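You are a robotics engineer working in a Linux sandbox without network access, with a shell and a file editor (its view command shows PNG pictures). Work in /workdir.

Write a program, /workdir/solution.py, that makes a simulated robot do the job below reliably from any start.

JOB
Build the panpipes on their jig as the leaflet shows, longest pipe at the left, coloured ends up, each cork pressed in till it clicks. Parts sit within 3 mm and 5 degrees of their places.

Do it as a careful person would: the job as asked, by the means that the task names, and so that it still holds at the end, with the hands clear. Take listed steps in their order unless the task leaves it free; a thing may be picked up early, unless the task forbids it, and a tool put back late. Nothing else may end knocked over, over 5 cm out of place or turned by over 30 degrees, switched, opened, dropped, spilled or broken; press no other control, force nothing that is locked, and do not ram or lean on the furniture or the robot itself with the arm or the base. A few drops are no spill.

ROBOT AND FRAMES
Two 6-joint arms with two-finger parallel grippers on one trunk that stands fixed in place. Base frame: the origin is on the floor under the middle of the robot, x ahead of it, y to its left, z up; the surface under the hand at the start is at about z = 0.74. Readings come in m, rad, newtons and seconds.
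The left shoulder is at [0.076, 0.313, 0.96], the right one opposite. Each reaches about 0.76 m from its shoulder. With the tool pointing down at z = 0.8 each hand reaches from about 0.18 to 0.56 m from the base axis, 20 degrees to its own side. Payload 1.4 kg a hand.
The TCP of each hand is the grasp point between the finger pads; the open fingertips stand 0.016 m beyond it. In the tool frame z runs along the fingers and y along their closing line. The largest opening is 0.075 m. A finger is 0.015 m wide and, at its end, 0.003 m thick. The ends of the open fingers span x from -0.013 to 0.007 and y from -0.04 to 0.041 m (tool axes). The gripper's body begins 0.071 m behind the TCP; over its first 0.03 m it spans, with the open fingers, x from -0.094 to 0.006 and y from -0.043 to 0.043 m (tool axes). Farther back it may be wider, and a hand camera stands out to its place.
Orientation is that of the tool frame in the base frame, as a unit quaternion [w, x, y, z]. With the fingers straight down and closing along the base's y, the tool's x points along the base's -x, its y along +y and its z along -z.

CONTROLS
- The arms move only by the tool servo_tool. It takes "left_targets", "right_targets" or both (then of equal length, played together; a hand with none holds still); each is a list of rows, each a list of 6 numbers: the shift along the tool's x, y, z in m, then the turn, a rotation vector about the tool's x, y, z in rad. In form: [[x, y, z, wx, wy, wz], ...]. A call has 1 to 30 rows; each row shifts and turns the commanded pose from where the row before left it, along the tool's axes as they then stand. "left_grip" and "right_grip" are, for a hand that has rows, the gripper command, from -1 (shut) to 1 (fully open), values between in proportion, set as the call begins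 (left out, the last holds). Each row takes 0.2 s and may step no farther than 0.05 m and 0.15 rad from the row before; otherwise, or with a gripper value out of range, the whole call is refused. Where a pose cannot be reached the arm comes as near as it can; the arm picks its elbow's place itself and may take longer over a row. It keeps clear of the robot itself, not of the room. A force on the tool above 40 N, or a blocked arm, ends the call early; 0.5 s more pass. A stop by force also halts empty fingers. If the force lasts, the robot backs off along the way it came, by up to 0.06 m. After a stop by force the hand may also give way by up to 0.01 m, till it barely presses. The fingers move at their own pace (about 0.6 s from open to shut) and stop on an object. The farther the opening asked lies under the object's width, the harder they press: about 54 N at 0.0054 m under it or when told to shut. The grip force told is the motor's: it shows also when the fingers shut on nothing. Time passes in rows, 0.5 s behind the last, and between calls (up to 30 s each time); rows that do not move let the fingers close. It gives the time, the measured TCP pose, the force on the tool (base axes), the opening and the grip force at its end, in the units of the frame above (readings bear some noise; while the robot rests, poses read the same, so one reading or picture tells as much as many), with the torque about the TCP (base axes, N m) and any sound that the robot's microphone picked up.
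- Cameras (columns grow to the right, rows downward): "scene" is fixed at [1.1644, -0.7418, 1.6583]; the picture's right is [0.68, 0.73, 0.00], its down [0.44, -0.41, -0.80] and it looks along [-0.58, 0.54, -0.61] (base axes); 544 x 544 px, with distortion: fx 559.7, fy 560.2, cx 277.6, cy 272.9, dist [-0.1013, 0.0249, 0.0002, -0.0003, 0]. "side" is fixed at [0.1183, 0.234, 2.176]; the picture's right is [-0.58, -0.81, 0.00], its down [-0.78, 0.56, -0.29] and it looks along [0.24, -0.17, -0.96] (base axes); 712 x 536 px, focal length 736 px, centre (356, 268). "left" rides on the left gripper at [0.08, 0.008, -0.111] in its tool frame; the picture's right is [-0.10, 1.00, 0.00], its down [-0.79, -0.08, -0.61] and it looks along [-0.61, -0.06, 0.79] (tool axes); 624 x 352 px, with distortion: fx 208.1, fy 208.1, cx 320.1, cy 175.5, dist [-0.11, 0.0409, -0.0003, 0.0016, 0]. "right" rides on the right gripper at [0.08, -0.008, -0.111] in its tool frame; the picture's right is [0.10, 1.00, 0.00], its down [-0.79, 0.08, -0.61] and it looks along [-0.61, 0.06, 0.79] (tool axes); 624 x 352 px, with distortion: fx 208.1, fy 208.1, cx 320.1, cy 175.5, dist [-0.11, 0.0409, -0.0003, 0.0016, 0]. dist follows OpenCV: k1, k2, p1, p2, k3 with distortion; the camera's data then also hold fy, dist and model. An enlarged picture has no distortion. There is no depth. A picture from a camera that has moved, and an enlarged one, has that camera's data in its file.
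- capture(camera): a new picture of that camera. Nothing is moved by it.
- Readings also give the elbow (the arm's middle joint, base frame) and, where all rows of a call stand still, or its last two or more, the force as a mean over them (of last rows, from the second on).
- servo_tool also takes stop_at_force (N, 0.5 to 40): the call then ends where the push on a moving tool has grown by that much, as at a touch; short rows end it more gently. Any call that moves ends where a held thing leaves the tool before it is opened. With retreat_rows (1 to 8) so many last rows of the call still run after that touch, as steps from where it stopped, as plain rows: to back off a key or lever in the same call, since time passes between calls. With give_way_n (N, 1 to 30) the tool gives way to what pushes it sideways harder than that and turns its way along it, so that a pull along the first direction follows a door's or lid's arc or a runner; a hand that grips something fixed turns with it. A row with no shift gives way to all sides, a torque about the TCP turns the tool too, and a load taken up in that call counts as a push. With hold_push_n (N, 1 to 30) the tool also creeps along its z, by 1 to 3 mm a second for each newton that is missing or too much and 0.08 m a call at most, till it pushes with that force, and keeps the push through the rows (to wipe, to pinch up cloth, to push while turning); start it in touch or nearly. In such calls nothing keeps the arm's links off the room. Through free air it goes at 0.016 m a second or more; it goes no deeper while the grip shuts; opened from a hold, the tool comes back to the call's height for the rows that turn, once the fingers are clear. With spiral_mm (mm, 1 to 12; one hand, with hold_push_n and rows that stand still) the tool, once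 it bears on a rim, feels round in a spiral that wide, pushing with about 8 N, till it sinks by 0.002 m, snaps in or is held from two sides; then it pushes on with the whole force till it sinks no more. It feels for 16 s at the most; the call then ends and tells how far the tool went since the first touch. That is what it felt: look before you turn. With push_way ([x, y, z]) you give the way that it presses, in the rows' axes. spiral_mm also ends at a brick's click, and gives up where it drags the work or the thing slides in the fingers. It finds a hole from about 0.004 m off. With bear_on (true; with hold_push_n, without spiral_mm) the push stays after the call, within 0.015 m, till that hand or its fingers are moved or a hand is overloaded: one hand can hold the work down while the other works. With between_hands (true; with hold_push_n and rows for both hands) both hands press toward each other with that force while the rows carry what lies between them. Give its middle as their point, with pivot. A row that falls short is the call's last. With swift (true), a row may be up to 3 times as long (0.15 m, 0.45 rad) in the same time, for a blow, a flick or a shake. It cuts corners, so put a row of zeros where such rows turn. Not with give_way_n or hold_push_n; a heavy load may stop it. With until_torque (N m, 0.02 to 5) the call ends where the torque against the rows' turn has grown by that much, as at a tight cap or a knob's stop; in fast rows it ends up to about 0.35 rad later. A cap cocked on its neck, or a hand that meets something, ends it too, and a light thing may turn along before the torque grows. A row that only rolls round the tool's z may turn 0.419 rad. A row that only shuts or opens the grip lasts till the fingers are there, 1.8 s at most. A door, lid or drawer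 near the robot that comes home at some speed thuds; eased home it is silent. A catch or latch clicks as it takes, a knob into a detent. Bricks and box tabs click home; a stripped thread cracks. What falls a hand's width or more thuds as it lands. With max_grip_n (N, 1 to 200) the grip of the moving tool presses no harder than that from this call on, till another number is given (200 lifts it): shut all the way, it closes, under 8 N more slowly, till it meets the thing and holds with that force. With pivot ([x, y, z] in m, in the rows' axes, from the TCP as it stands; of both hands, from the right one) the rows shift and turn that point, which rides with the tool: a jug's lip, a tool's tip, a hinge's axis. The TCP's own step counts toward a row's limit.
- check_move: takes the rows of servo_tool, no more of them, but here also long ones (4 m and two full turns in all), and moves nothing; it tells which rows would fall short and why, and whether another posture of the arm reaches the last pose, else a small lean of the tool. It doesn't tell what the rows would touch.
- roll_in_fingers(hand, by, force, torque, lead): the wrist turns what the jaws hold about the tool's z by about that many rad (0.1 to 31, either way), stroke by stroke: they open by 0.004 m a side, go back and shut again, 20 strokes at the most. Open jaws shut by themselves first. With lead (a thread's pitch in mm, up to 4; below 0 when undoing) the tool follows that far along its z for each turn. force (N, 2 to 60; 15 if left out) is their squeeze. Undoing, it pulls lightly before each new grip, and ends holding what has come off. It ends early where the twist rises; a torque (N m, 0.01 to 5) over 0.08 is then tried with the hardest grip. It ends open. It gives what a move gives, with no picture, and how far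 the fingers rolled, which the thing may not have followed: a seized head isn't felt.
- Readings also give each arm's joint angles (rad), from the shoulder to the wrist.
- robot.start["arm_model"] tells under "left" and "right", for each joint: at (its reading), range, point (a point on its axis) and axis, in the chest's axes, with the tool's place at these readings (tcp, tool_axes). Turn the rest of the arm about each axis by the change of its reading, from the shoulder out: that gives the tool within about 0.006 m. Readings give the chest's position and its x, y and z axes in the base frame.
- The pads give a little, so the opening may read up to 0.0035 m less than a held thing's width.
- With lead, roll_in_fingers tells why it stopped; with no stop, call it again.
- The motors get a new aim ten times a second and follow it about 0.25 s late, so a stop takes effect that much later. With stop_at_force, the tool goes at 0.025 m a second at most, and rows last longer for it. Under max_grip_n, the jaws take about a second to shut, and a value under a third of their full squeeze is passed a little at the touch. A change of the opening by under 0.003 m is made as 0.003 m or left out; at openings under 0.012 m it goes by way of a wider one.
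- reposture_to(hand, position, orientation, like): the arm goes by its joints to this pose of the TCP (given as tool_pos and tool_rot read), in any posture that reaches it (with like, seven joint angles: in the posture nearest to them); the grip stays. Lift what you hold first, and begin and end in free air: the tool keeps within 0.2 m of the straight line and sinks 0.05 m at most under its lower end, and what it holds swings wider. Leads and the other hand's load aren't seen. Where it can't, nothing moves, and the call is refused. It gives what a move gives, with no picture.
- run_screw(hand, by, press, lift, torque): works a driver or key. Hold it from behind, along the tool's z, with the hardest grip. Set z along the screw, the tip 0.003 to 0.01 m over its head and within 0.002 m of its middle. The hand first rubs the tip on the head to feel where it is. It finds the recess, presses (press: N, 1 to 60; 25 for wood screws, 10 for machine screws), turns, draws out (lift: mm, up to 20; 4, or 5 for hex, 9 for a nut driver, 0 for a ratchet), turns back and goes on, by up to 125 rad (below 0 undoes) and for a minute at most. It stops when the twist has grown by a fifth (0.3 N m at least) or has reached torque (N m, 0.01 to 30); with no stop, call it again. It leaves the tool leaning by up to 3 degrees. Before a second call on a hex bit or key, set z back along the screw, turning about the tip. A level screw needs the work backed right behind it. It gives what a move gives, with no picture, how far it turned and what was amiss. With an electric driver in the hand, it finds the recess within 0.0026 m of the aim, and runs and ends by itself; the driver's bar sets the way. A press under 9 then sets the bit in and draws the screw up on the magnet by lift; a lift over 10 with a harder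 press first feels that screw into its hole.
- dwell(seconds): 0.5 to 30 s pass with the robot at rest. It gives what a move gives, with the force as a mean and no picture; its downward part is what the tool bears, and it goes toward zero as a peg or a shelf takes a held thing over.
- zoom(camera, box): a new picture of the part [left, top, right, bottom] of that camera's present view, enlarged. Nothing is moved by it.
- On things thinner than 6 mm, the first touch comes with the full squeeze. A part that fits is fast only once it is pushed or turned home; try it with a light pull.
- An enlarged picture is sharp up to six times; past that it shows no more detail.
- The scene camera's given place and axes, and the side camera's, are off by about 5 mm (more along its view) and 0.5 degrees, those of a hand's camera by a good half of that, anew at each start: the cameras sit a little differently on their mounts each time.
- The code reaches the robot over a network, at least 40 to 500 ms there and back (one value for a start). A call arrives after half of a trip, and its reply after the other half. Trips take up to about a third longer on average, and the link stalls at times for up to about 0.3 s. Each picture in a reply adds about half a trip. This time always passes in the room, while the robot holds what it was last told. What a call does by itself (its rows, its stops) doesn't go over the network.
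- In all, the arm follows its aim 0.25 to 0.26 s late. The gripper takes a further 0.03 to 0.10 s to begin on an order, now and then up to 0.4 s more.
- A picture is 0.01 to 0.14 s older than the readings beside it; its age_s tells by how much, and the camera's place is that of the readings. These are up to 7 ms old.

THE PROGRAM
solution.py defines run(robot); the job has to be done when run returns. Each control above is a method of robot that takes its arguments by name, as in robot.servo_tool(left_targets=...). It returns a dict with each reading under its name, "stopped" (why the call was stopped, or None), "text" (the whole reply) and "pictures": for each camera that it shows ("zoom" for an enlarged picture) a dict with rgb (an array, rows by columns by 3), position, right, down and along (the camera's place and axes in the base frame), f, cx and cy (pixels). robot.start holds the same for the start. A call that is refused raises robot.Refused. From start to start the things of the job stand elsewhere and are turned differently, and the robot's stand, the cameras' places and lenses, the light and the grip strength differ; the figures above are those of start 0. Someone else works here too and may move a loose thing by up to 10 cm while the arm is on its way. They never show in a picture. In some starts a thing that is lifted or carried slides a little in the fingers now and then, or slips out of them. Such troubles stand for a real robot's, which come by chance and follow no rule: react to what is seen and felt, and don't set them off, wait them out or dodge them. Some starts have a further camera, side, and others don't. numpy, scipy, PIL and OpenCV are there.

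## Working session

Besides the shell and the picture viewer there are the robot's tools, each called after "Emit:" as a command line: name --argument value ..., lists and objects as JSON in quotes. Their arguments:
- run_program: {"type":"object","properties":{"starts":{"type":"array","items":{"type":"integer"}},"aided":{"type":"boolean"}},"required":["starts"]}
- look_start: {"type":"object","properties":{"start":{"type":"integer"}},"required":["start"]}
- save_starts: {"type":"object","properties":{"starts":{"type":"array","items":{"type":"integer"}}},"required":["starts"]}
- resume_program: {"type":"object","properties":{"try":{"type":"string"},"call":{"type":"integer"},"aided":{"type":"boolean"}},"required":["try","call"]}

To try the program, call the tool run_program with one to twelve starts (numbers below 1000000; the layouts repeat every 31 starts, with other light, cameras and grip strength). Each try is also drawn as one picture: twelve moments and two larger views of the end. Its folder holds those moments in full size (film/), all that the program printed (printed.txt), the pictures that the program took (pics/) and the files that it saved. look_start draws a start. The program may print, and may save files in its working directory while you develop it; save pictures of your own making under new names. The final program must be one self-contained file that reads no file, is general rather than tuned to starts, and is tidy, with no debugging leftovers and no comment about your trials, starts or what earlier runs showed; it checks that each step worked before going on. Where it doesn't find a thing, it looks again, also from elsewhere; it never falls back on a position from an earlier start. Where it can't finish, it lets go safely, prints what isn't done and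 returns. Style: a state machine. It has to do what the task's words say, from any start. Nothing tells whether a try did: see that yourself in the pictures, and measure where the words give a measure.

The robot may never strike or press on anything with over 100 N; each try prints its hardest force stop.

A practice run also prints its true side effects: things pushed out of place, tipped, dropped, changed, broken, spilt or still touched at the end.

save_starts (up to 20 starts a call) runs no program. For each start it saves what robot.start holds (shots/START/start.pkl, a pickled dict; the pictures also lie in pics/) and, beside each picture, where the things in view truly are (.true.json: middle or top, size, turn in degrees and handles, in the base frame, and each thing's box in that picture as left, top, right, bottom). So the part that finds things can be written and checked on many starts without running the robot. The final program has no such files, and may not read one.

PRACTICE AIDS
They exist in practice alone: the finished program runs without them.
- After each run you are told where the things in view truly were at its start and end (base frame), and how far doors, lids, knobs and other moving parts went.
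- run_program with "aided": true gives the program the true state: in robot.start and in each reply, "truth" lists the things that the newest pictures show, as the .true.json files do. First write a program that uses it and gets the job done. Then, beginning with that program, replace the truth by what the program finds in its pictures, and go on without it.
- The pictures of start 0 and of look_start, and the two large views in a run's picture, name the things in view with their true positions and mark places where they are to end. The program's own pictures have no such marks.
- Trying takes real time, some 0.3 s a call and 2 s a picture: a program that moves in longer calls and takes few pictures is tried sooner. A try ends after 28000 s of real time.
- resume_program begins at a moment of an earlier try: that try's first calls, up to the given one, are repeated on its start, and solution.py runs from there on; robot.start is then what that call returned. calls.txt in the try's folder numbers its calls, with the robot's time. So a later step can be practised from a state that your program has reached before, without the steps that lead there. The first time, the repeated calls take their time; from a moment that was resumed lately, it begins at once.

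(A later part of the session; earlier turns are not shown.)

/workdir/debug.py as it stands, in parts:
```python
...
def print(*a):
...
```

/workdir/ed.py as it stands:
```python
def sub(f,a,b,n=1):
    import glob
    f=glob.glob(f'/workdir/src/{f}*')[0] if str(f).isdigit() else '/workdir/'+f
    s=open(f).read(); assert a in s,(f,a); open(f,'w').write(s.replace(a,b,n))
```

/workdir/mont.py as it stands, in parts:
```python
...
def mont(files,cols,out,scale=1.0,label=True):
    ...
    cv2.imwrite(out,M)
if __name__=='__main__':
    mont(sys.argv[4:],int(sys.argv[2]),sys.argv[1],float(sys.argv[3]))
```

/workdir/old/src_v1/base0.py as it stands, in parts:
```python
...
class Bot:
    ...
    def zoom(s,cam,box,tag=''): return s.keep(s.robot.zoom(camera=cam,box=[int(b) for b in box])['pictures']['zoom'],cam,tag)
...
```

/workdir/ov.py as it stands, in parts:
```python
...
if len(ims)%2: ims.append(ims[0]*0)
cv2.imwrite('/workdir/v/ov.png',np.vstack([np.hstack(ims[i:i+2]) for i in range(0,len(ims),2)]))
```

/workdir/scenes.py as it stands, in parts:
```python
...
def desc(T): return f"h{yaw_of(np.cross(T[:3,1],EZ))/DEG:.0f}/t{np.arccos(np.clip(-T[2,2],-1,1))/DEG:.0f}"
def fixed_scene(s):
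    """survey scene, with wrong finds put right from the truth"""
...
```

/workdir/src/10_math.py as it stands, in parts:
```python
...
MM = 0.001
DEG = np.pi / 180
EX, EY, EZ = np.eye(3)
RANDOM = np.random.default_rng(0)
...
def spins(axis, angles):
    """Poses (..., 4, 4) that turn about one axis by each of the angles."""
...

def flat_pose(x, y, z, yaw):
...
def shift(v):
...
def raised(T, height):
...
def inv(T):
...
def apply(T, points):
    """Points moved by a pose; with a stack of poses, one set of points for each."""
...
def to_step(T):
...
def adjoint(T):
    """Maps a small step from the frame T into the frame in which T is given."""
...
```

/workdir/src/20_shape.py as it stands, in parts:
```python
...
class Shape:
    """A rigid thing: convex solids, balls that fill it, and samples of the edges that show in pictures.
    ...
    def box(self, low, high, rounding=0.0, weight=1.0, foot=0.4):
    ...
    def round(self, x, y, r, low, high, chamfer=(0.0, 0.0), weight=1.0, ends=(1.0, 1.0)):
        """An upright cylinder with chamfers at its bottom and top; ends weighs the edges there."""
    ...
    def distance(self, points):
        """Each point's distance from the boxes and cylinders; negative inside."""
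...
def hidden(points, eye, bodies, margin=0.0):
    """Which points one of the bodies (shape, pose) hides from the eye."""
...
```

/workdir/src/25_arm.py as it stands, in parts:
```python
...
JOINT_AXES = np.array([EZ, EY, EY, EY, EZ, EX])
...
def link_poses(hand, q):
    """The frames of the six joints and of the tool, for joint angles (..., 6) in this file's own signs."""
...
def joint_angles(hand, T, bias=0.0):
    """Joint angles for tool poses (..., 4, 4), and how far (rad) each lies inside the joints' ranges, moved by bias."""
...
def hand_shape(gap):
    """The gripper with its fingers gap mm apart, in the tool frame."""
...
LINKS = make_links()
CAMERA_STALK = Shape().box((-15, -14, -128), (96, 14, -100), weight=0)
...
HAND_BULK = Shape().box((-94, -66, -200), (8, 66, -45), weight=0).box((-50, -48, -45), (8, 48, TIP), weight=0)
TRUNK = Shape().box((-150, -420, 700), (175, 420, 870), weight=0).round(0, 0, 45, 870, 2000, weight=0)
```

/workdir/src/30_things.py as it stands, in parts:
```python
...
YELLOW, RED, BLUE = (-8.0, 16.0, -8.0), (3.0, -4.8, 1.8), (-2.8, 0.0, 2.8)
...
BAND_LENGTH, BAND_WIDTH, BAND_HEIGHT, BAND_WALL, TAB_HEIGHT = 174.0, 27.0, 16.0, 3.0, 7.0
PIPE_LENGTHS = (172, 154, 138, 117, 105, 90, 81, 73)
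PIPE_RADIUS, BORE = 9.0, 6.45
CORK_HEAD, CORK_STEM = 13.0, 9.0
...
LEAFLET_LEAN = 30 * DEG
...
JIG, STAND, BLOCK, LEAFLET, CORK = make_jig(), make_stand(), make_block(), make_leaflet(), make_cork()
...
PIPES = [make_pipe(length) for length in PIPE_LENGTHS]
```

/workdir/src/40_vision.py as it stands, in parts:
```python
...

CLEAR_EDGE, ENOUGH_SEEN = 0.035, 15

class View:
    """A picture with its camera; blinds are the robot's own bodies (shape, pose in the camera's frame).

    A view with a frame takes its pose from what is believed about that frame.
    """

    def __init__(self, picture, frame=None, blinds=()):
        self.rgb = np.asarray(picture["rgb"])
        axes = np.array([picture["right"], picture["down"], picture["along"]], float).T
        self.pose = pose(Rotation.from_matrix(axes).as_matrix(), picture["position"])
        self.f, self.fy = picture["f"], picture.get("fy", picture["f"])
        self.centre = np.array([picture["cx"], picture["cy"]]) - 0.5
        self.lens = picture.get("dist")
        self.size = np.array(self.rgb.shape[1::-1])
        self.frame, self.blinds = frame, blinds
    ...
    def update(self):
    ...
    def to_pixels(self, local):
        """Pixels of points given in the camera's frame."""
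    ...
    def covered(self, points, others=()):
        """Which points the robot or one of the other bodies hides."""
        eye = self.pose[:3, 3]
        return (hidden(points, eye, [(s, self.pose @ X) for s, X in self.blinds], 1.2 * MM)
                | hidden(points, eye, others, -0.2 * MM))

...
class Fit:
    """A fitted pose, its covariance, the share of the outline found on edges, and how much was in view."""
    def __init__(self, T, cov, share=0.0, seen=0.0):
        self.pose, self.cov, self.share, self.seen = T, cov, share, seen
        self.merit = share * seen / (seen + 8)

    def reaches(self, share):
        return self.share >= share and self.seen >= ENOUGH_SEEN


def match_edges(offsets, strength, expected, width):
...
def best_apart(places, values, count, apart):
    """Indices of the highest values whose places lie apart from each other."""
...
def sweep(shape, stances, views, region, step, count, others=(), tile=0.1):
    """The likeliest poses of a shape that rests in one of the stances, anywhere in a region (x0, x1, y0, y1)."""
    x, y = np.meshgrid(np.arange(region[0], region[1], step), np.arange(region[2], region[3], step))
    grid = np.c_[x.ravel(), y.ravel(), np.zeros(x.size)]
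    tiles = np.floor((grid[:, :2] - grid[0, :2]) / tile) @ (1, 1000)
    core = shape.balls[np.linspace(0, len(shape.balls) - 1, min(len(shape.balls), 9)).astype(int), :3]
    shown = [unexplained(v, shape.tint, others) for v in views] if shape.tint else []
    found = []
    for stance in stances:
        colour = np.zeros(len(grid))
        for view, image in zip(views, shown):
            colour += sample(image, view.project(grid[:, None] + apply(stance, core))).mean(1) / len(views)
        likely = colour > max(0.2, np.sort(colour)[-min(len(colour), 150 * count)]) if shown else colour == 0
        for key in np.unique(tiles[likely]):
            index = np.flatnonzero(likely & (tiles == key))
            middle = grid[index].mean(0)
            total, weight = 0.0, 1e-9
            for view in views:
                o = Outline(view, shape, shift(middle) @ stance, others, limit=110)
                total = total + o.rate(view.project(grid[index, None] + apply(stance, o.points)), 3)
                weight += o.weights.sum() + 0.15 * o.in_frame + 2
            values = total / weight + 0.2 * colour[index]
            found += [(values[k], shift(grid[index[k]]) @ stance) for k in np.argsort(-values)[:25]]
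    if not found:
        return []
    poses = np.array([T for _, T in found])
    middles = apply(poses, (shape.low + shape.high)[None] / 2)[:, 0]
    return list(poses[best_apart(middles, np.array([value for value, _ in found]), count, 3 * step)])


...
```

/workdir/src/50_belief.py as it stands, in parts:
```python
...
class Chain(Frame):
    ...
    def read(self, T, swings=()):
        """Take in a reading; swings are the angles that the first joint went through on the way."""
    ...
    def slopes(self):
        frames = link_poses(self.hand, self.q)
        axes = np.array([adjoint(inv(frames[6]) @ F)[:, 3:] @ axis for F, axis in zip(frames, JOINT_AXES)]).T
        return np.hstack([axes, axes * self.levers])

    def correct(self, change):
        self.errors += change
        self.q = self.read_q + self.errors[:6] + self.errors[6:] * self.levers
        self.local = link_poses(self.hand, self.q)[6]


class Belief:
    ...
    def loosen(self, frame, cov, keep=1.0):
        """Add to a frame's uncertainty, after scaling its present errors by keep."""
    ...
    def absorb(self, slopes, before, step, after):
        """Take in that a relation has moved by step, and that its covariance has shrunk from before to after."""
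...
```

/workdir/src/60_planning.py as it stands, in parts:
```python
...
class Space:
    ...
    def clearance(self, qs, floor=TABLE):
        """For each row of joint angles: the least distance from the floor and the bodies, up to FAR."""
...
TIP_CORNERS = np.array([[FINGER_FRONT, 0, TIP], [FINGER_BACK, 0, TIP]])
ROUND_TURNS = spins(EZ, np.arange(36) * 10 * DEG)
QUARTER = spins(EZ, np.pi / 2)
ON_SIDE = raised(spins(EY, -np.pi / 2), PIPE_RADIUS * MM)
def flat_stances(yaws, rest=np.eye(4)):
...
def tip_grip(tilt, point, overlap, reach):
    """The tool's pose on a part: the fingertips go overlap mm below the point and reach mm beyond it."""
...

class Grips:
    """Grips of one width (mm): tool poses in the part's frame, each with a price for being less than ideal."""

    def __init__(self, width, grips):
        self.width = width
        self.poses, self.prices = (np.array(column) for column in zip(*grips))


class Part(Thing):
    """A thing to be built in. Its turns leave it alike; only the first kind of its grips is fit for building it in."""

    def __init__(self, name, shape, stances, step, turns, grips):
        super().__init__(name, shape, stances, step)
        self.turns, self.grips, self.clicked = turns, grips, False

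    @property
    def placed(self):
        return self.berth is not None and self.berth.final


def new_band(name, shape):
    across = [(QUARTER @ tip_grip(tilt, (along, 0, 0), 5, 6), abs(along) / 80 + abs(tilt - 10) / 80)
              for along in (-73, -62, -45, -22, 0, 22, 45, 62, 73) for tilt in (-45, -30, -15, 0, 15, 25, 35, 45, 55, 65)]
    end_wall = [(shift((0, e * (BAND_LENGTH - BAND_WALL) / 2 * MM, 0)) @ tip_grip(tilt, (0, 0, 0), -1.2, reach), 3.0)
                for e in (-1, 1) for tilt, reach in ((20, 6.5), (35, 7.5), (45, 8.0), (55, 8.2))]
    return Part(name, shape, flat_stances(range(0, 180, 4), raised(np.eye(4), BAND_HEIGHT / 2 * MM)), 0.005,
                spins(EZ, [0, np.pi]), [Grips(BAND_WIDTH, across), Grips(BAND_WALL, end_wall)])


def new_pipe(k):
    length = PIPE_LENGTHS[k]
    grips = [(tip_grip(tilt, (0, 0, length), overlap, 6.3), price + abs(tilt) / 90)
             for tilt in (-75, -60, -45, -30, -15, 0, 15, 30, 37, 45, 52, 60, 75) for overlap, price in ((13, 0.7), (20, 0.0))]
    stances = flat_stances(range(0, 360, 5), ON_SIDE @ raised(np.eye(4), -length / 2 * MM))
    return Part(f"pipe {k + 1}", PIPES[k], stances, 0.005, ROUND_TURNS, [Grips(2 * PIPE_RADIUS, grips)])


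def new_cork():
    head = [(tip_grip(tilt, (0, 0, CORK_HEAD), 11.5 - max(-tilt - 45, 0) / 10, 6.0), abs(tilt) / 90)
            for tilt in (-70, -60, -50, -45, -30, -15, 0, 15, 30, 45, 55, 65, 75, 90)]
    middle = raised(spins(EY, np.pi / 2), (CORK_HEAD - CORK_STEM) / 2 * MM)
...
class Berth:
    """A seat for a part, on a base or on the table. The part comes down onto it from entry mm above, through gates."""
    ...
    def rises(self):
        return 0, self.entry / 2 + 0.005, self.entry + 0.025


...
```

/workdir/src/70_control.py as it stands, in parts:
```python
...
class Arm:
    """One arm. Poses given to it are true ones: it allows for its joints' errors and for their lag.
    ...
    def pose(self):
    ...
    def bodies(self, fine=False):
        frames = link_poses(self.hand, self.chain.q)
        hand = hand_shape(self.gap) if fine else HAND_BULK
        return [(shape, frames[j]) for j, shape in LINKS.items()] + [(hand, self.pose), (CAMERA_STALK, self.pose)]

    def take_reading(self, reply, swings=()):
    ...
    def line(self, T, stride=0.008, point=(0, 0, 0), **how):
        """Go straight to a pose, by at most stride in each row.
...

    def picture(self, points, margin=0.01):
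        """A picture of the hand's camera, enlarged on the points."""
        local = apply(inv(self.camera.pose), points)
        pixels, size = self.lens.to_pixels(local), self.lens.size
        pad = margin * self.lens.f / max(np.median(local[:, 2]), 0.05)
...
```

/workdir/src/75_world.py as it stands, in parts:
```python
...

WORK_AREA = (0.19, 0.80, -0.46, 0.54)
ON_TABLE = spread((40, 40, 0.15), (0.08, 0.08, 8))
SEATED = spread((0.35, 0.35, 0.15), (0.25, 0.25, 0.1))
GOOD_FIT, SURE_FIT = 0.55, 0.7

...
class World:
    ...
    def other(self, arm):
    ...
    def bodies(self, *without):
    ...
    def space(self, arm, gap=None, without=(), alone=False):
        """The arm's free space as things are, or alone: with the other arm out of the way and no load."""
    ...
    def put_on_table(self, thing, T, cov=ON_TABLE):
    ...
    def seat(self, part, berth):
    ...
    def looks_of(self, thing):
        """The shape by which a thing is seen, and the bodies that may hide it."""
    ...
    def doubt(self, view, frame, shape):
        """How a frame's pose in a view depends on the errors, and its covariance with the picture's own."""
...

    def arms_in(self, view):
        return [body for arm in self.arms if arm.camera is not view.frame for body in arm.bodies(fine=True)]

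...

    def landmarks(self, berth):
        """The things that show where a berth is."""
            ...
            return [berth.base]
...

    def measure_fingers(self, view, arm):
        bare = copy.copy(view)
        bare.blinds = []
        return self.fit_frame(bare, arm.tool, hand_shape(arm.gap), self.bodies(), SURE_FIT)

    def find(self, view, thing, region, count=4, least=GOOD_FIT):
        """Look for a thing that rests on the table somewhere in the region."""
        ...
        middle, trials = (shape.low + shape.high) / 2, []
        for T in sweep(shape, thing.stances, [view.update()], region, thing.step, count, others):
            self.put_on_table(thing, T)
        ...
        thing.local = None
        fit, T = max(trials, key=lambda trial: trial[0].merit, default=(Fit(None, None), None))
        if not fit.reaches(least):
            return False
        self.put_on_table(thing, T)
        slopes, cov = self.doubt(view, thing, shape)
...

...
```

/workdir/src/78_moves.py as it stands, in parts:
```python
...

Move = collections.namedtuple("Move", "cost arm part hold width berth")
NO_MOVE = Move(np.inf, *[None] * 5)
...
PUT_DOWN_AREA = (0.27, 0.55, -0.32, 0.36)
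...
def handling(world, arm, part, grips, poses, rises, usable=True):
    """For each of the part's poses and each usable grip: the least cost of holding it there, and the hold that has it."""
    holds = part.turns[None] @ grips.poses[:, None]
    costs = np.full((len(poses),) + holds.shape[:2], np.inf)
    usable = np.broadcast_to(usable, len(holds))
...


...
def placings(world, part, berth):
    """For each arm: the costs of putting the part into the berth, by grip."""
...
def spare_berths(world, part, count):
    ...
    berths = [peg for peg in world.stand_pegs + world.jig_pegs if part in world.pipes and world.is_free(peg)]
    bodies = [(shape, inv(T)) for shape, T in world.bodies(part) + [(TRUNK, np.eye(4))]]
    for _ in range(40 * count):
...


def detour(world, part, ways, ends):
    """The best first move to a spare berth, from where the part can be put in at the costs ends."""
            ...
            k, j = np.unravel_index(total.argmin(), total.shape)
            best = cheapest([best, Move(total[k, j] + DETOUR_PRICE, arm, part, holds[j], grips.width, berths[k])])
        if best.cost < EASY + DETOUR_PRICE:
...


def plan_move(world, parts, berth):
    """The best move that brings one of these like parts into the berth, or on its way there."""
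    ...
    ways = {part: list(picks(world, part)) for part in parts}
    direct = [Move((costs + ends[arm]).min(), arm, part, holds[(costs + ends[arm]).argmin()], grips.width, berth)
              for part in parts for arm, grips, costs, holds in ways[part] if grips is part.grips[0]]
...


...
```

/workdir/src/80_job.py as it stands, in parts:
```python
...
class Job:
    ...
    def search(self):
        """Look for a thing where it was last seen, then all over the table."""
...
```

```bash
cd /workdir && export OMP_NUM_THREADS=1 && cat > e1.py <<'E'
from ed import sub
sub(30,'''    """The sheet on its easel, about the middle of its lower edge; it leans back by LEAFLET_LEAN."""
    s = Shape(6.0, BLUE).box((0, -210, 0), (3, 210, 297))
''','''    """The sheet on its easel, about the middle of its lower edge. Its size varies: it is seen by its foot, and given room."""
    s = Shape(5.0, BLUE).box((1, -255, 0), (4, 255, 340), weight=0)
    s.line((0, -210, 0), (0, 210, 0), -EX, -EZ)
    for e in (-1, 1):
        s.line((0, e * 210, 0), (0, e * 210, 70), -EX, e * EY, weight=0.7)
''')
sub(30,"LEAFLET_LEAN = 30 * DEG","LEAFLET_LEAN = 25 * DEG")
sub(60,'''    end_wall = [(shift((0, e * (BAND_LENGTH - BAND_WALL) / 2 * MM, 0)) @ tip_grip(tilt, (0, 0, 0), -1.2, reach), 3.0)
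                for e in (-1, 1) for tilt, reach in ((20, 6.5), (35, 7.5), (45, 8.0), (55, 8.2))]
''','''    end_wall = [(shift((0, e * (BAND_LENGTH - BAND_WALL) / 2 * MM, 0)) @ tip_grip(tilt, (0, 0, 0), -1.2, reach), 1.5)
                for e in (-1, 1) for tilt, reach in ((0, 6), (20, 6.5), (35, 7.5), (45, 8.0), (55, 8.2), (65, 8.2))]
    side_wall = [(shift((e * (BAND_WIDTH - BAND_WALL) / 2 * MM, 0, 4 * MM)) @ spins(EY, e * lean * DEG) @ QUARTER
                  @ tip_grip(tilt, (along, 0, 0), 5, 6), 1.0 + lean / 15 + abs(along) / 150)
                 for e in (-1, 1) for lean in (0, 12, 22, 32) for along in (-62, 0, 62) for tilt in (-40, -20, 0, 20, 40, 55)]
''')
sub(60,"Grips(BAND_WALL, end_wall)])","Grips(BAND_WALL, end_wall + side_wall)])")
sub(60,'''    middle = raised(spins(EY, np.pi / 2), (CORK_HEAD - CORK_STEM) / 2 * MM)
    ends = [(middle @ QUARTER @ spins(EZ, turn) @ tip_grip(tilt, (0, 0, 0), 6, 6), 1.0)
            for turn in (0, np.pi) for tilt in (-30, -15, 0, 15, 30, 45, 60)]
''','''    lying, ends = ([(raised(spins(EY, np.pi / 2), middle * MM) @ spins(EZ, turn * DEG) @ tip_grip(tilt, (0, 0, 0), 6, 6), price)
                    for turn in turns for tilt in (-30, -15, 0, 15, 30, 45, 60)]
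                   for middle, turns, price in ((CORK_HEAD / 2, (0, 180), 0.3), ((CORK_HEAD - CORK_STEM) / 2, (90, 270), 1.0)))
''')
sub(60,"[Grips(2 * PIPE_RADIUS, head), Grips(CORK_HEAD + CORK_STEM, ends)])","[Grips(2 * PIPE_RADIUS, head), Grips(2 * PIPE_RADIUS, lying), Grips(CORK_HEAD + CORK_STEM, ends)])")
sub(78,'''    return min(moves, key=lambda move: move.cost, default=NO_MOVE)''','''    return min([NO_MOVE] + moves, key=lambda move: move.cost)''')
E
python3 e1.py && cat > plantest.py <<'E'
from scenes import *
if __name__=='__main__':
  corder=[int(c) for c in sys.argv[3]]
  for s in range(int(sys.argv[1]),int(sys.argv[2])):
    t0=time.time(); job=fixed_scene(s); w=job.world; out=[]; n=sum(c.known for c in w.corks)
    steps=[(p,b,p[0].name[:6].replace(' ','')) for p,b in job.steps[:10]]+[(w.corks,w.mouths[k],f'c{k}') for k in (corder if n==8 else corder[:n//2]+corder[n//2-n:])]
    legs=0
    for parts,berth,name in steps:
        for leg in range(4):
            loose=[p for p in parts if p.known and not p.placed]
            m=plan_move(w,loose,berth)
            if not np.isfinite(m.cost):
                out.append(f'{name}:NONE@{np.round(loose[0].middle[:2],2)}'); w.seat(loose[0],berth); break
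            legs+=1
            if m.cost>(3.5 if m.berth.final else 7) or leg>1 or len(sys.argv)>4: out.append(f"{name}:{m.cost:.1f}{m.arm.hand[0]}{m.width:.0f}{desc(m.part.pose@m.hold)}"+('' if m.berth.final else '>'+(m.berth.base.name[:4] if m.berth.base else 'T')))
            if m.berth.base: w.seat(m.part,m.berth)
            else: w.put_on_table(m.part,m.berth.seat)
            if m.berth.final: break
    print(s,f'{time.time()-t0:.0f}s +{legs-len(steps)}',' '.join(out),flush=True)
E
(timeout 570 python3 plantest.py 0 16 01234567 > v/p1.txt 2>&1 &  timeout 570 python3 plantest.py 16 31 01234567 > v/p2.txt 2>&1; wait); cat v/p1.txt v/p2.txt
```

```text
0 4s +2 c7:NONE@[ 0.45 -0.08]
1 4s +4 
2 2s +0 c7:NONE@[ 0.63 -0.15]
3 4s +2 c7:NONE@[ 0.57 -0.1 ]
4 3s +2 
5 4s +3 
6 4s +3 
7 4s +2 c7:NONE@[ 0.56 -0.06]
8 3s +-1 c6:NONE@[0.53 0.06] c7:NONE@[ 0.61 -0.06]
9 12s +3 strap:33.1l3h88/t0>T strap:32.3l27h23/t15>T strap:32.3l27h-131/t15>T strap:32.3l27h-123/t15>T c6:NONE@[ 0.62 -0.05] c7:NONE@[0.52 0.05]
10 4s +3 
11 3s +0 strap:3.8r27h71/t45 c7:NONE@[ 0.51 -0.03]
12 5s +4 
13 2s +2 strap:4.3r27h65/t45
14 3s +2 
15 5s +4 
16 3s +0 c7:NONE@[ 0.62 -0.2 ]
17 3s +3 pipe6:4.1l18h106/t30 c7:NONE@[ 0.57 -0.08]
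18 4s +5 
19 4s +2 
20 4s +-1 c6:NONE@[ 0.47 -0.12] c7:NONE@[ 0.42 -0.07]
21 3s +-1 c6:NONE@[ 0.47 -0.09] c7:NONE@[ 0.56 -0.11]
22 3s +1 c7:NONE@[ 0.52 -0.13]
23 3s +4 
24 4s +2 
25 4s +3 
26 3s +1 
27 4s +4 
28 4s +3 c7:NONE@[ 0.58 -0.13]
29 4s +2 c7:NONE@[ 0.44 -0.16]
30 3s +2 
```

```bash
cd /workdir && export OMP_NUM_THREADS=1 && cat > t.py <<'E'
from scenes import *
tiles=[]
for s in (0,2,3,7,8,9,11,16,17,20,21,22,28,29):
    job=fixed_scene(s); w=job.world
    for parts,berth in job.steps[:10]: w.seat(parts[0],berth)
    if s==9:
        for a,c in placings(w,w.strap,w.homes[w.strap]).items(): print(a.hand,np.isfinite(c).sum(),c.min())
    for c in [c for c in w.corks if c.known]:
        rest=[d for d in w.corks if d is not c]
        best=[]
        for g in c.grips:
            P=(c.pose@(c.turns[None]@g.poses[:,None])).reshape(-1,4,4); b=[]
            for play in (7.5,4):
                m=-9
                for a in w.arms:
                    sp=w.space(a,g.width+play,[c]+rest,alone=True); qs,room=joint_angles(a.hand,P,sp.bias); ok=room>2.5*DEG
                    if ok.any(): m=max(m,sp.clearance(qs[ok]).max()*1000)
                b.append(round(m,1))
            best.append(b)
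        if max(b[0] for b in best)<1.5:
            print(s,np.round(c.middle[:2],2),'block %.0f jig %.0f'%tuple(t.shape.distance(apply(inv(t.pose),c.middle[None]))[0]*1000 for t in (w.block,w.jig)),best)
            im=np.full((200,200,3),255,np.uint8); px=lambda p:tuple(int(v) for v in (100-(p[1]-c.middle[1])*2000,100-(p[0]-c.middle[0])*2000))
            for t in [w.jig,w.block]+[d for d in w.corks if d.known and not d.berth]:
                for so in t.shape.solids:
                    cs=so[:3]+(so[3:6]+[so[6],so[6],0])*np.array(list(itertools.product((-1,1),repeat=3)))
                    cv2.polylines(im,[cv2.convexHull(np.array([px(p) for p in apply(t.pose,cs)]))],True,(0,0,255) if t is c else (0,0,0))
            cv2.putText(im,str(s),(3,14),0,0.5,(255,0,0)); cv2.rectangle(im,(0,0),(199,199),(0,255,0)); tiles.append(im)
mont(tiles,6,'v/ov.png')
E
python3 t.py | sed 's/np.float64//g'
```

```text
0 [ 0.45 -0.08] block 19 jig 13 [[(-2.2), (-1.8)], [(-0.4), (0.2)], [(-0.1), (1.1)]]
2 [ 0.63 -0.15] block 19 jig 103 [[(-3.4), (-2.7)], [(-1.2), (-0.7)], [(-1.7), (-1.7)]]
3 [ 0.57 -0.1 ] block 9 jig 92 [[(-8.4), (-7.0)], [(-6.3), (-6.4)], [(-0.9), (-0.6)]]
8 [0.53 0.06] block 12 jig 36 [[(-6.7), (-5.5)], [(-3.5), (-2.7)], [(-7.1), (-7.1)]]
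8 [ 0.61 -0.06] block 11 jig 167 [[(-4.5), (-5.2)], [(-4.5), (-4.7)], [(-4.3), (-3.6)]]
left 1 1.57827832872463
right 6 0.0
9 [ 0.62 -0.05] block 15 jig 136 [[(-7.9), (-6.7)], [(-5.9), (-4.8)], [(-0.8), (-0.4)]]
9 [ 0.46 -0.03] block 14 jig 76 [[(1.3), (2.1)], [(1.3), (1.5)], [(-0.4), (0.5)]]
9 [0.52 0.05] block 44 jig 7 [[(-5.8), (-5.3)], [(-5.8), (-4.8)], [(-5.4), (-4.7)]]
11 [ 0.51 -0.03] block 13 jig 43 [[(-1.1), (-0.6)], [(-1.2), (-0.5)], [(-2.3), (-2.0)]]
16 [ 0.62 -0.2 ] block 15 jig 154 [[(-5.1), (-4.3)], [(-1.1), (-0.6)], [(-3.6), (-3.0)]]
17 [ 0.57 -0.08] block 13 jig 42 [[-9, -9], [(-2.9), (-1.8)], [(0.5), (0.8)]]
20 [ 0.47 -0.12] block 38 jig 11 [[(-5.4), (-5.5)], [(0.6), (0.8)], [(-5.6), (-4.4)]]
20 [ 0.42 -0.07] block 84 jig -0 [[-9, -9], [(-5.8), (-5.1)], [-9, -9]]
21 [ 0.47 -0.09] block 11 jig 20 [[(-2.8), (-1.9)], [(-3.5), (-2.6)], [(-2.8), (-2.1)]]
21 [ 0.56 -0.11] block 10 jig 95 [[(-7.9), (-6.6)], [(-7.7), (-6.9)], [(-0.7), (-0.3)]]
22 [ 0.52 -0.13] block 18 jig 16 [[(-3.5), (-3.4)], [(-0.7), (-0.1)], [(-0.9), (0.5)]]
28 [ 0.58 -0.13] block 14 jig 49 [[(-3.8), (-2.9)], [(-3.0), (-2.8)], [(-3.1), (-2.5)]]
29 [ 0.44 -0.16] block 44 jig 8 [[(-4.1), (-2.9)], [(-4.5), (-3.5)], [(-5.9), (-5.1)]]
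```

View /workdir/v/ov.png

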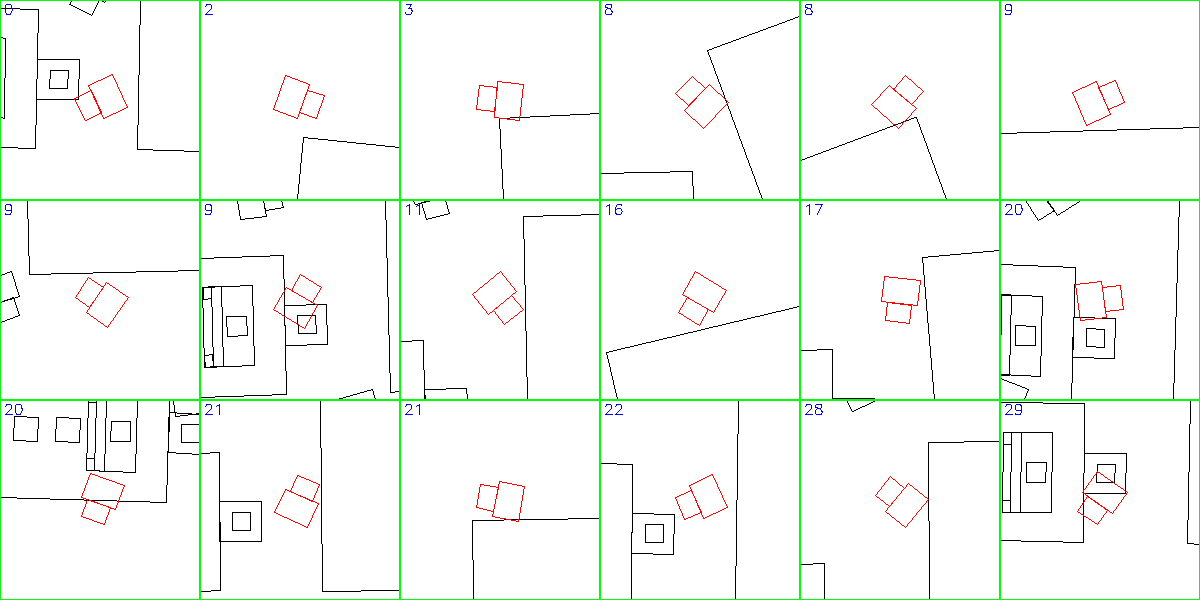

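```bash
cd /workdir && export OMP_NUM_THREADS=1 && cat > t.py <<'E'
from scenes import *
AL=(-80,-70,-45,0,45,70,80,84); TI=(-35,-25,-15,-7,0,7,15,25,35,43,50)
keys=[(a,t) for a in AL for t in TI]
A=Grips(27,[(QUARTER@tip_grip(t,(a,0,0),5,6),0) for a,t in keys])
tk=[(a,t) for a in (-100,100) for t in TI]
B=Grips(14,[(QUARTER@tip_grip(t,(a,0,-1),5.5,6),0) for a,t in tk])
for s in (9,13,2,8,7,17,11,28,22,1,29):
    job=fixed_scene(s); w=job.world
    for parts,berth in job.steps[:9]: w.seat(parts[0],berth)
    b=w.homes[w.strap]; o=[]
    for g,ks in ((A,keys),(B,tk)):
      for a in w.arms:
        c=handling(w,a,w.strap,g,[b.pose],(0,0.07,b.entry+0.016))[0][0]
        o.append(a.hand[0]+f'{g.width}:'+','.join(f'{ks[k][0]}/{ks[k][1]}={c[k]:.1f}' for k in np.argsort(c)[:3] if np.isfinite(c[k])))
    print(s,np.round(w.jig.middle[:2],2),' '.join(o))
E
python3 t.py
```

```text
9 [0.51 0.18] l27:70/-35=1.8,80/-25=2.0 r27: l14: r14:-100/50=1.3
13 [0.5  0.13] l27:70/-35=0.4,80/-35=0.6,84/-35=0.7 r27:-80/50=0.0,-70/50=0.0,-45/50=0.0 l14:100/-35=1.2,100/-25=1.2 r14:-100/50=0.0,-100/43=0.0,100/-35=1.5
2 [0.51 0.03] l27:70/-35=0.0,80/-35=0.0,84/-35=0.0 r27:-80/50=0.0,-80/43=0.0,-70/43=0.0 l14:-100/50=0.0,100/-35=0.0,100/-25=0.3 r14:-100/50=0.0,100/-35=0.0,-100/43=0.0
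8 [0.46 0.19] l27:70/-35=0.3,80/-25=0.3,84/-25=0.4 r27:-80/50=0.0,-80/43=0.0,-70/50=0.0 l14:100/-25=0.6,100/-35=1.1,-100/0=3.3 r14:-100/50=0.0,-100/43=0.0
7 [0.5  0.02] l27:70/-35=0.0,80/-35=0.0,84/-35=0.0 r27:-80/43=0.0,-80/50=0.0,-80/35=0.0 l14:-100/50=0.0,100/-35=0.0,100/-25=0.0 r14:100/-35=0.0,-100/50=0.0,-100/43=0.0
17 [0.51 0.08] l27:70/-35=0.0,80/-35=0.0,84/-35=0.0 r27:-80/50=0.0,-70/50=0.0,-45/50=0.0 l14:100/-35=0.1,-100/50=0.4,100/-25=0.5 r14:-100/50=0.0,-100/43=0.0,100/-35=0.7
11 [0.46 0.13] l27:70/-35=0.0,84/-35=0.0,80/-35=0.0 r27:-80/43=0.0,-80/50=0.0,-80/35=0.0 l14:100/-35=0.0,100/-25=0.0,-100/50=0.2 r14:-100/43=0.0,-100/50=0.0,-100/35=0.0
28 [0.51 0.03] l27:70/-35=0.0,80/-35=0.0,84/-35=0.0 r27:-80/50=0.0,-80/43=0.0,-70/43=0.0 l14:-100/50=0.0,100/-35=0.0,100/-25=0.1 r14:-100/50=0.0,100/-35=0.0,-100/43=0.0
22 [0.51 0.03] l27:70/-35=0.0,80/-35=0.0,84/-35=0.0 r27:-80/50=0.0,-80/43=0.0,-70/43=0.0 l14:-100/50=0.0,100/-35=0.0,100/-25=0.2 r14:-100/50=0.0,100/-35=0.0,-100/43=0.0
1 [ 0.46 -0.01] l27:84/-35=0.1,80/-35=0.2,84/-25=0.3 r27:-80/43=0.0,-80/50=0.0,-80/35=0.0 l14:-100/50=0.0,100/-35=0.0,100/-25=0.1 r14:-100/25=0.0,-100/50=0.0,100/-15=0.0
29 [ 0.46 -0.02] l27:84/-35=0.0,80/-35=0.0,84/-25=0.1 r27:-80/25=0.0,-80/50=0.0,-80/43=0.0 l14:-100/50=0.0,100/-35=0.0,100/-25=0.0 r14:-100/25=0.0,-100/50=0.0,100/-15=0.0
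```

```bash
cd /workdir && export OMP_NUM_THREADS=1 && sed -n '/def distance/,$p' src/20_shape.py && cat > e1.py <<'E'
from ed import sub
import re
def between(n,a,b,new):
    import glob
    f=glob.glob(f'/workdir/src/{n}_*.py')[0]; s=open(f).read(); i=s.index(a); j=s.index(b,i) if b else len(s)
    open(f,'w').write(s[:i]+new+s[j:])
open('ed.py','a').write('''
def between(n,a,b,new):
    import glob
    f=glob.glob(f'/workdir/src/{n}_*.py')[0]; s=open(f).read(); assert s.count(a)==1,(a,s.count(a)); i=s.index(a); j=s.index(b,i+1) if b else len(s)
    open(f,'w').write(s[:i]+new+s[j:])
''')
# ---- vision
sub(40,'''    """A picture with its camera; blinds are the robot's own bodies (shape, pose in the camera's frame).

    A view with a frame takes its pose from what is believed about that frame.
    """

    def __init__(self, picture, frame=None, blinds=()):''','''    """A picture with its camera; blinds() gives the robot's own bodies as (shape, pose).

    A view with a frame takes its pose from what is believed about that frame.
    """

    def __init__(self, picture, frame=None, blinds=list):''')
sub(40,'''        return (hidden(points, eye, [(s, self.pose @ X) for s, X in self.blinds], 1.2 * MM)
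                | hidden(points, eye, others, -0.2 * MM))''','''        return hidden(points, eye, self.blinds(), 1.2 * MM) | hidden(points, eye, others, -0.2 * MM)''')
sub(40,'''        self.merit = share * seen / (seen + 8)
''','''        self.merit = share * seen / (seen + 8)
        self.accepted = False

    def __bool__(self):
        return self.accepted
''')
sub(40,"        return self.share >= share and self.seen >= ENOUGH_SEEN","        return bool(self.share >= share and self.seen >= ENOUGH_SEEN)")
sub(40,'''    poses = np.array([T for _, T in found])
    middles = apply(poses, (shape.low + shape.high)[None] / 2)[:, 0]
    return list(poses[best_apart(middles, np.array([value for value, _ in found]), count, 3 * step)])
''','''    values, poses = (np.array(column) for column in zip(*found))
    middles = apply(poses, (shape.low + shape.high)[None] / 2)[:, 0]
    return list(poses[best_apart(middles, values - (gaps_to(shape, poses, others) < -OVERLAP), count, 3 * step)])
''')
sub(40,"CLEAR_EDGE, ENOUGH_SEEN = 0.035, 15","CLEAR_EDGE, ENOUGH_SEEN, OVERLAP = 0.035, 15, 0.006")
sub(40,"if len(shape.balls)" ,"if len(shape.balls)") if False else None
open('src/20_shape.py','a').write('''

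def gaps_to(shape, poses, bodies):
    """For each of a shape's poses: its least distance from the bodies, below zero where it would lie inside one."""
    centres = apply(poses, shape.balls[:, :3]).reshape(-1, 3)
    gaps = np.full(len(centres), 1.0)
    for body, T in bodies:
        local = apply(inv(T), centres)
        near = np.flatnonzero(((local > body.low - 0.05) & (local < body.high + 0.05)).all(1))
        if len(near):
            gaps[near] = np.minimum(gaps[near], body.distance(local[near]))
    return (gaps.reshape(len(poses), -1) - shape.balls[:, 3]).min(1, initial=1.0)
''')
# ---- grips
between(60,'class Grips:','Gate = ','''class Grips:
    """Grips of one width (mm): tool poses in the part's frame, by grip and by turn, with a price for each grip.

    A rough grip may twist the part: it will only do to move the part to a handier place.
    """

    def __init__(self, width, grips, turns, rough=False):
        poses, self.prices = (np.array(column) for column in zip(*grips))
        self.width, self.turns, self.rough, self.holds = width, turns, rough, turns[None] @ poses[:, None]


class Part(Thing):
    """A thing to be built in, by the first kind of its grips."""

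    def __init__(self, name, shape, stances, step, grips):
        super().__init__(name, shape, stances, step)
        self.grips, self.clicked = grips, False

    @property
    def placed(self):
        return self.berth is not None and self.berth.final


def new_band(name, shape):
    across = [(QUARTER @ tip_grip(tilt, (along, 0, 0), 5, 6), abs(along) / 80 + abs(tilt - 10) / 80)
              for along in (-79, -68, -45, -22, 0, 22, 45, 68, 79) for tilt in (-35, -25, -12, 0, 15, 25, 35, 43, 50)]
    end_wall = [(shift((0, (BAND_LENGTH - BAND_WALL) / 2 * e * MM, 0)) @ tip_grip(tilt, (0, 0, 0), -1.2, 6 + tilt / 24), 1.5)
                for e in (-1, 1) for tilt in (0, 20, 35, 45, 51)]
    side_wall = [(shift(((BAND_WIDTH - BAND_WALL) / 2 * e * MM, 0, 4 * MM)) @ spins(EY, e * lean * DEG) @ QUARTER
                  @ tip_grip(tilt, (along, 0, 0), 5, 6), 1.0 + lean / 15 + abs(along) / 150)
                 for e in (-1, 1) for lean in (0, 12, 22, 32) for along in (-62, 0, 62) for tilt in (-30, -15, 0, 20, 35, 48)]
    return Part(name, shape, flat_stances(range(0, 180, 4), raised(np.eye(4), BAND_HEIGHT / 2 * MM)), 0.005,
                [Grips(BAND_WIDTH, across, HALF_TURNS), Grips(BAND_WALL, end_wall + side_wall, HALF_TURNS, rough=True)])


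def new_pipe(k):
    length = PIPE_LENGTHS[k]
    top = [(tip_grip(tilt, (0, 0, length), overlap, 6.3), price + abs(tilt) / 90)
           for tilt in (-75, -60, -45, -30, -15, 0, 15, 30, 37, 45, 52, 60, 75) for overlap, price in ((13, 0.7), (20, 0.0))]
    stances = flat_stances(range(0, 360, 5), ON_SIDE @ raised(np.eye(4), -length / 2 * MM))
    return Part(f"pipe {k + 1}", PIPES[k], stances, 0.005, [Grips(2 * PIPE_RADIUS, top, ROUND_TURNS)])


def new_cork():
    def lying(middle, heading, tilt, reach=6):
        return raised(spins(EY, np.pi / 2), middle * MM) @ spins(EZ, heading * DEG) @ tip_grip(tilt, (0, 0, 0), 5.5, reach)

    head = [(tip_grip(tilt, (0, 0, CORK_HEAD), 11.5 - max(-tilt - 45, 0) / 10, 6.0), abs(tilt) / 90)
            for tilt in (-70, -60, -50, -45, -30, -15, 0, 15, 30, 45, 55, 65, 75, 90)]
    across = [(lying(CORK_HEAD / 2, heading, tilt), 0.3) for heading in (0, 180) for tilt in (-30, -15, 0, 15, 30, 45)]
    askew = [(lying(CORK_HEAD / 2 if abs(np.sin(heading * DEG)) < 0.4 else 2, heading, tilt, reach), 1.2 + abs(reach - 6) / 4)
             for heading in range(0, 360, 15) for tilt in (-20, 0, 12, 24, 36, 48) for reach in (3, 6, 9)]
    return Part("cork", CORK, flat_stances(range(0, 360, 20), ON_SIDE), 0.003,
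                [Grips(2 * PIPE_RADIUS, head, ROUND_TURNS), Grips(2 * PIPE_RADIUS, across, ROUND_TURNS),
                 Grips(25, askew, HALF_TURNS[:1], rough=True)])


''')
sub(60,"ROUND_TURNS = spins(EZ, np.arange(36) * 10 * DEG)","ROUND_TURNS, HALF_TURNS = spins(EZ, np.arange(36) * 10 * DEG), spins(EZ, [0, np.pi])")
sub(60,"return 0, self.entry / 2 + 0.005, self.entry + 0.025","return 0, self.entry / 2 + 0.005, self.entry + 0.018")
# ---- moves
sub(78,'"cost arm part hold width berth"','"cost arm part hold grips berth"')
sub(78,'''    holds = part.turns[None] @ grips.poses[:, None]
''','''    holds = grips.holds
''')
sub(78,"holds[j], grips.width, berths[k])","holds[j], grips, berths[k])")
sub(78,".argmin()], grips.width, berth)",".argmin()], grips, berth)")
between(78,'    bodies = [(shape, inv(T)) for shape, T in world.bodies(part)','def detour','''    places = RANDOM.uniform(PUT_DOWN_AREA[::2] + (-np.pi,), PUT_DOWN_AREA[1::2] + (np.pi,), (40 * count, 3))
    poses = np.array([flat_pose(x, y, 0, yaw) @ part.stances[0] for x, y, yaw in places])
    roomy = poses[gaps_to(part.shape, poses, world.bodies(part) + [(TRUNK, np.eye(4))]) > 0.022]
    return berths + [Berth(None, T) for T in roomy[:count]]


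''')
# ---- control
between(70,'    def picture(self, points, margin=0.01):',None,'''    def picture(self, points, margin, blinds):
        """A picture of the hand's camera, enlarged on the points."""
        local = apply(inv(self.camera.pose), points)
        pixels, size = self.lens.to_pixels(local), self.lens.size
        pad = margin * self.lens.f / max(np.median(local[:, 2]), 0.05)
        low, high = np.clip(pixels.min(0) - pad, 0, size), np.clip(pixels.max(0) + pad, 0, size)
        half = np.clip(((high - low) / size).max(), 1 / 6, 0.98) * size / 2
        middle = np.clip((low + high) / 2, half, size - half)
        reply = self.robot.zoom(camera=self.hand, box=[int(v) for v in np.r_[middle - half, middle + half]])
        return View(reply["pictures"]["zoom"], self.camera, blinds).update()
''')
sub(70,'''        frames = link_poses(self.hand, self.chain.q)
        hand = hand_shape(self.gap) if fine else HAND_BULK
        return [(shape, frames[j]) for j, shape in LINKS.items()] + [(hand, self.pose), (CAMERA_STALK, self.pose)]
''','''        hand = hand_shape(self.gap) if fine else HAND_BULK
        return [(shape, self.chain.frames[j]) for j, shape in LINKS.items()] + [(hand, self.pose), (CAMERA_STALK, self.pose)]
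''')
sub(50,'''        frames = link_poses(self.hand, self.q)
        axes = np.array([adjoint(inv(frames[6]) @ F)[:, 3:] @ axis for F, axis in zip(frames, JOINT_AXES)]).T
''','''        axes = np.array([adjoint(inv(self.local) @ F)[:, 3:] @ axis for F, axis in zip(self.frames, JOINT_AXES)]).T
''')
sub(50,'''        self.local = link_poses(self.hand, self.q)[6]
''','''        self.frames = link_poses(self.hand, self.q)
        self.local = self.frames[6]
''')
# ---- world
between(75,'    def arms_in(self, view):','    def landmarks','''    def picture(self, arm, points, margin=0.01):
        return arm.picture(points, margin, lambda: [(hand_shape(arm.gap), arm.pose)] + self.other(arm).bodies(fine=True))

    def measure(self, view, thing, least=GOOD_FIT):
        """Fit a known thing in a view, and believe the fit if it is good."""
        return self.fit_frame(view, thing, *self.looks_of(thing), least)

    def fit_frame(self, view, frame, shape, others, least):
        slopes, cov = self.doubt(view, frame, shape)
        fit = search(shape, frame.pose, [view], cov, others)
        fit.accepted = fit.reaches(least)
        if fit:
            self.belief.absorb(slopes, cov, to_step(inv(frame.pose) @ fit.pose), fit.cov)
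        return fit

    def measure_all(self, view, things):
        """Measure things that stand still. If none of them is where it should be, doubt the arm's reading."""
        fits = [self.measure(view, thing) for thing in things if thing.known]
        if not any(fits) and any(fit.seen > 4 * ENOUGH_SEEN for fit in fits):
            self.belief.loosen(view.frame.parent.parent, 9 * Arm.PLAY)
            for thing in things:
                if thing.known:
                    self.measure(view, thing)

    def follow(self, views, thing, slacks):
        """Measure a thing that may have moved by one of the slacks. Tells whether the views agree on where it is."""
        shape, others = self.looks_of(thing)
        slopes, cov = [self.doubt(view, thing, shape) for view in views][0]
        best, used = search(shape, thing.pose, views, cov, others), None
        for slack in slacks:
            if best.share < (0.93 if slack is slacks[0] else 0.8):
                moved = search(shape, thing.pose, views, cov + slack, others)
                if moved.reaches(max(GOOD_FIT, best.share + 0.05)):
                    best, used = moved, slack
        if used is not None:
            self.belief.loosen(thing, used)
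            self.belief.absorb(slopes, cov + used, to_step(inv(thing.pose) @ best.pose), 4 * best.cov)
        fits = [self.measure(view, thing) for view in views]
        return any(fits) and not any(fit.seen > ENOUGH_SEEN and fit.share < BAD_FIT for fit in fits)

''')
sub(75,"GOOD_FIT, SURE_FIT = 0.55, 0.7","BAD_FIT, GOOD_FIT, SURE_FIT = 0.35, 0.55, 0.7")
sub(75,'''        bare.blinds = []
''','''        bare.blinds = list
''')
sub(75,'''        fit, T = max(trials, key=lambda trial: trial[0].merit, default=(Fit(None, None), None))
        if not fit.reaches(least):
            return False
''','''        trials = [(fit, T) for fit, T in trials if gaps_to(shape, fit.pose[None], others)[0] > -OVERLAP]
        fit, T = max(trials, key=lambda trial: trial[0].merit, default=(Fit(None, None), None))
        if fit.merit < GOOD_FIT:
            return False
''')
sub(75,"def find(self, view, thing, region, count=4, least=GOOD_FIT):","def find(self, view, thing, region):")
sub(75,"region, thing.step, count, others):","region, thing.step, 4, others):")
sub(75,'''WORK_AREA = (0.19, 0.80, -0.46, 0.54)
''','')
E
python3 e1.py; cat ed.py | head -8
```

```text
    def distance(self, points):
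        """Each point's distance from the boxes and cylinders; negative inside."""
        beyond = np.abs(points[:, None] - self.solids[:, :3]) - self.solids[:, 3:6]
        x, y, z = beyond[..., 0], beyond[..., 1], beyond[..., 2]
        level = np.hypot(np.maximum(x, 0), np.maximum(y, 0)) + np.minimum(np.maximum(x, y), 0) - self.solids[:, 6]
        return (np.hypot(np.maximum(level, 0), np.maximum(z, 0)) + np.minimum(np.maximum(level, z), 0)).min(1)


def hidden(points, eye, bodies, margin=0.0):
    """Which points one of the bodies (shape, pose) hides from the eye."""
    result = np.zeros(len(points), bool)
    rays = points - eye
    for shape, T in bodies:
        middle = apply(T, (shape.low + shape.high) / 2) - eye
        nearest = rays * np.clip(rays @ middle / (rays * rays).sum(1), 0, 1)[:, None]
        near = ~result & (np.linalg.norm(nearest - middle, axis=1) < norm(shape.high - shape.low) / 2 + 3 * MM)
        if near.any():
            back = inv(T)
            result[near] = shape.hides(apply(back, points[near]), apply(back, eye), margin)
    return result
def sub(f,a,b,n=1):
    import glob
    f=glob.glob(f'/workdir/src/{f}*')[0] if str(f).isdigit() else '/workdir/'+f
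    s=open(f).read(); assert a in s,(f,a); open(f,'w').write(s.replace(a,b,n))

def between(n,a,b,new):
    import glob
    f=glob.glob(f'/workdir/src/{n}_*.py')[0]; s=open(f).read(); assert s.count(a)==1,(a,s.count(a)); i=s.index(a); j=s.index(b,i+1) if b else len(s)
```

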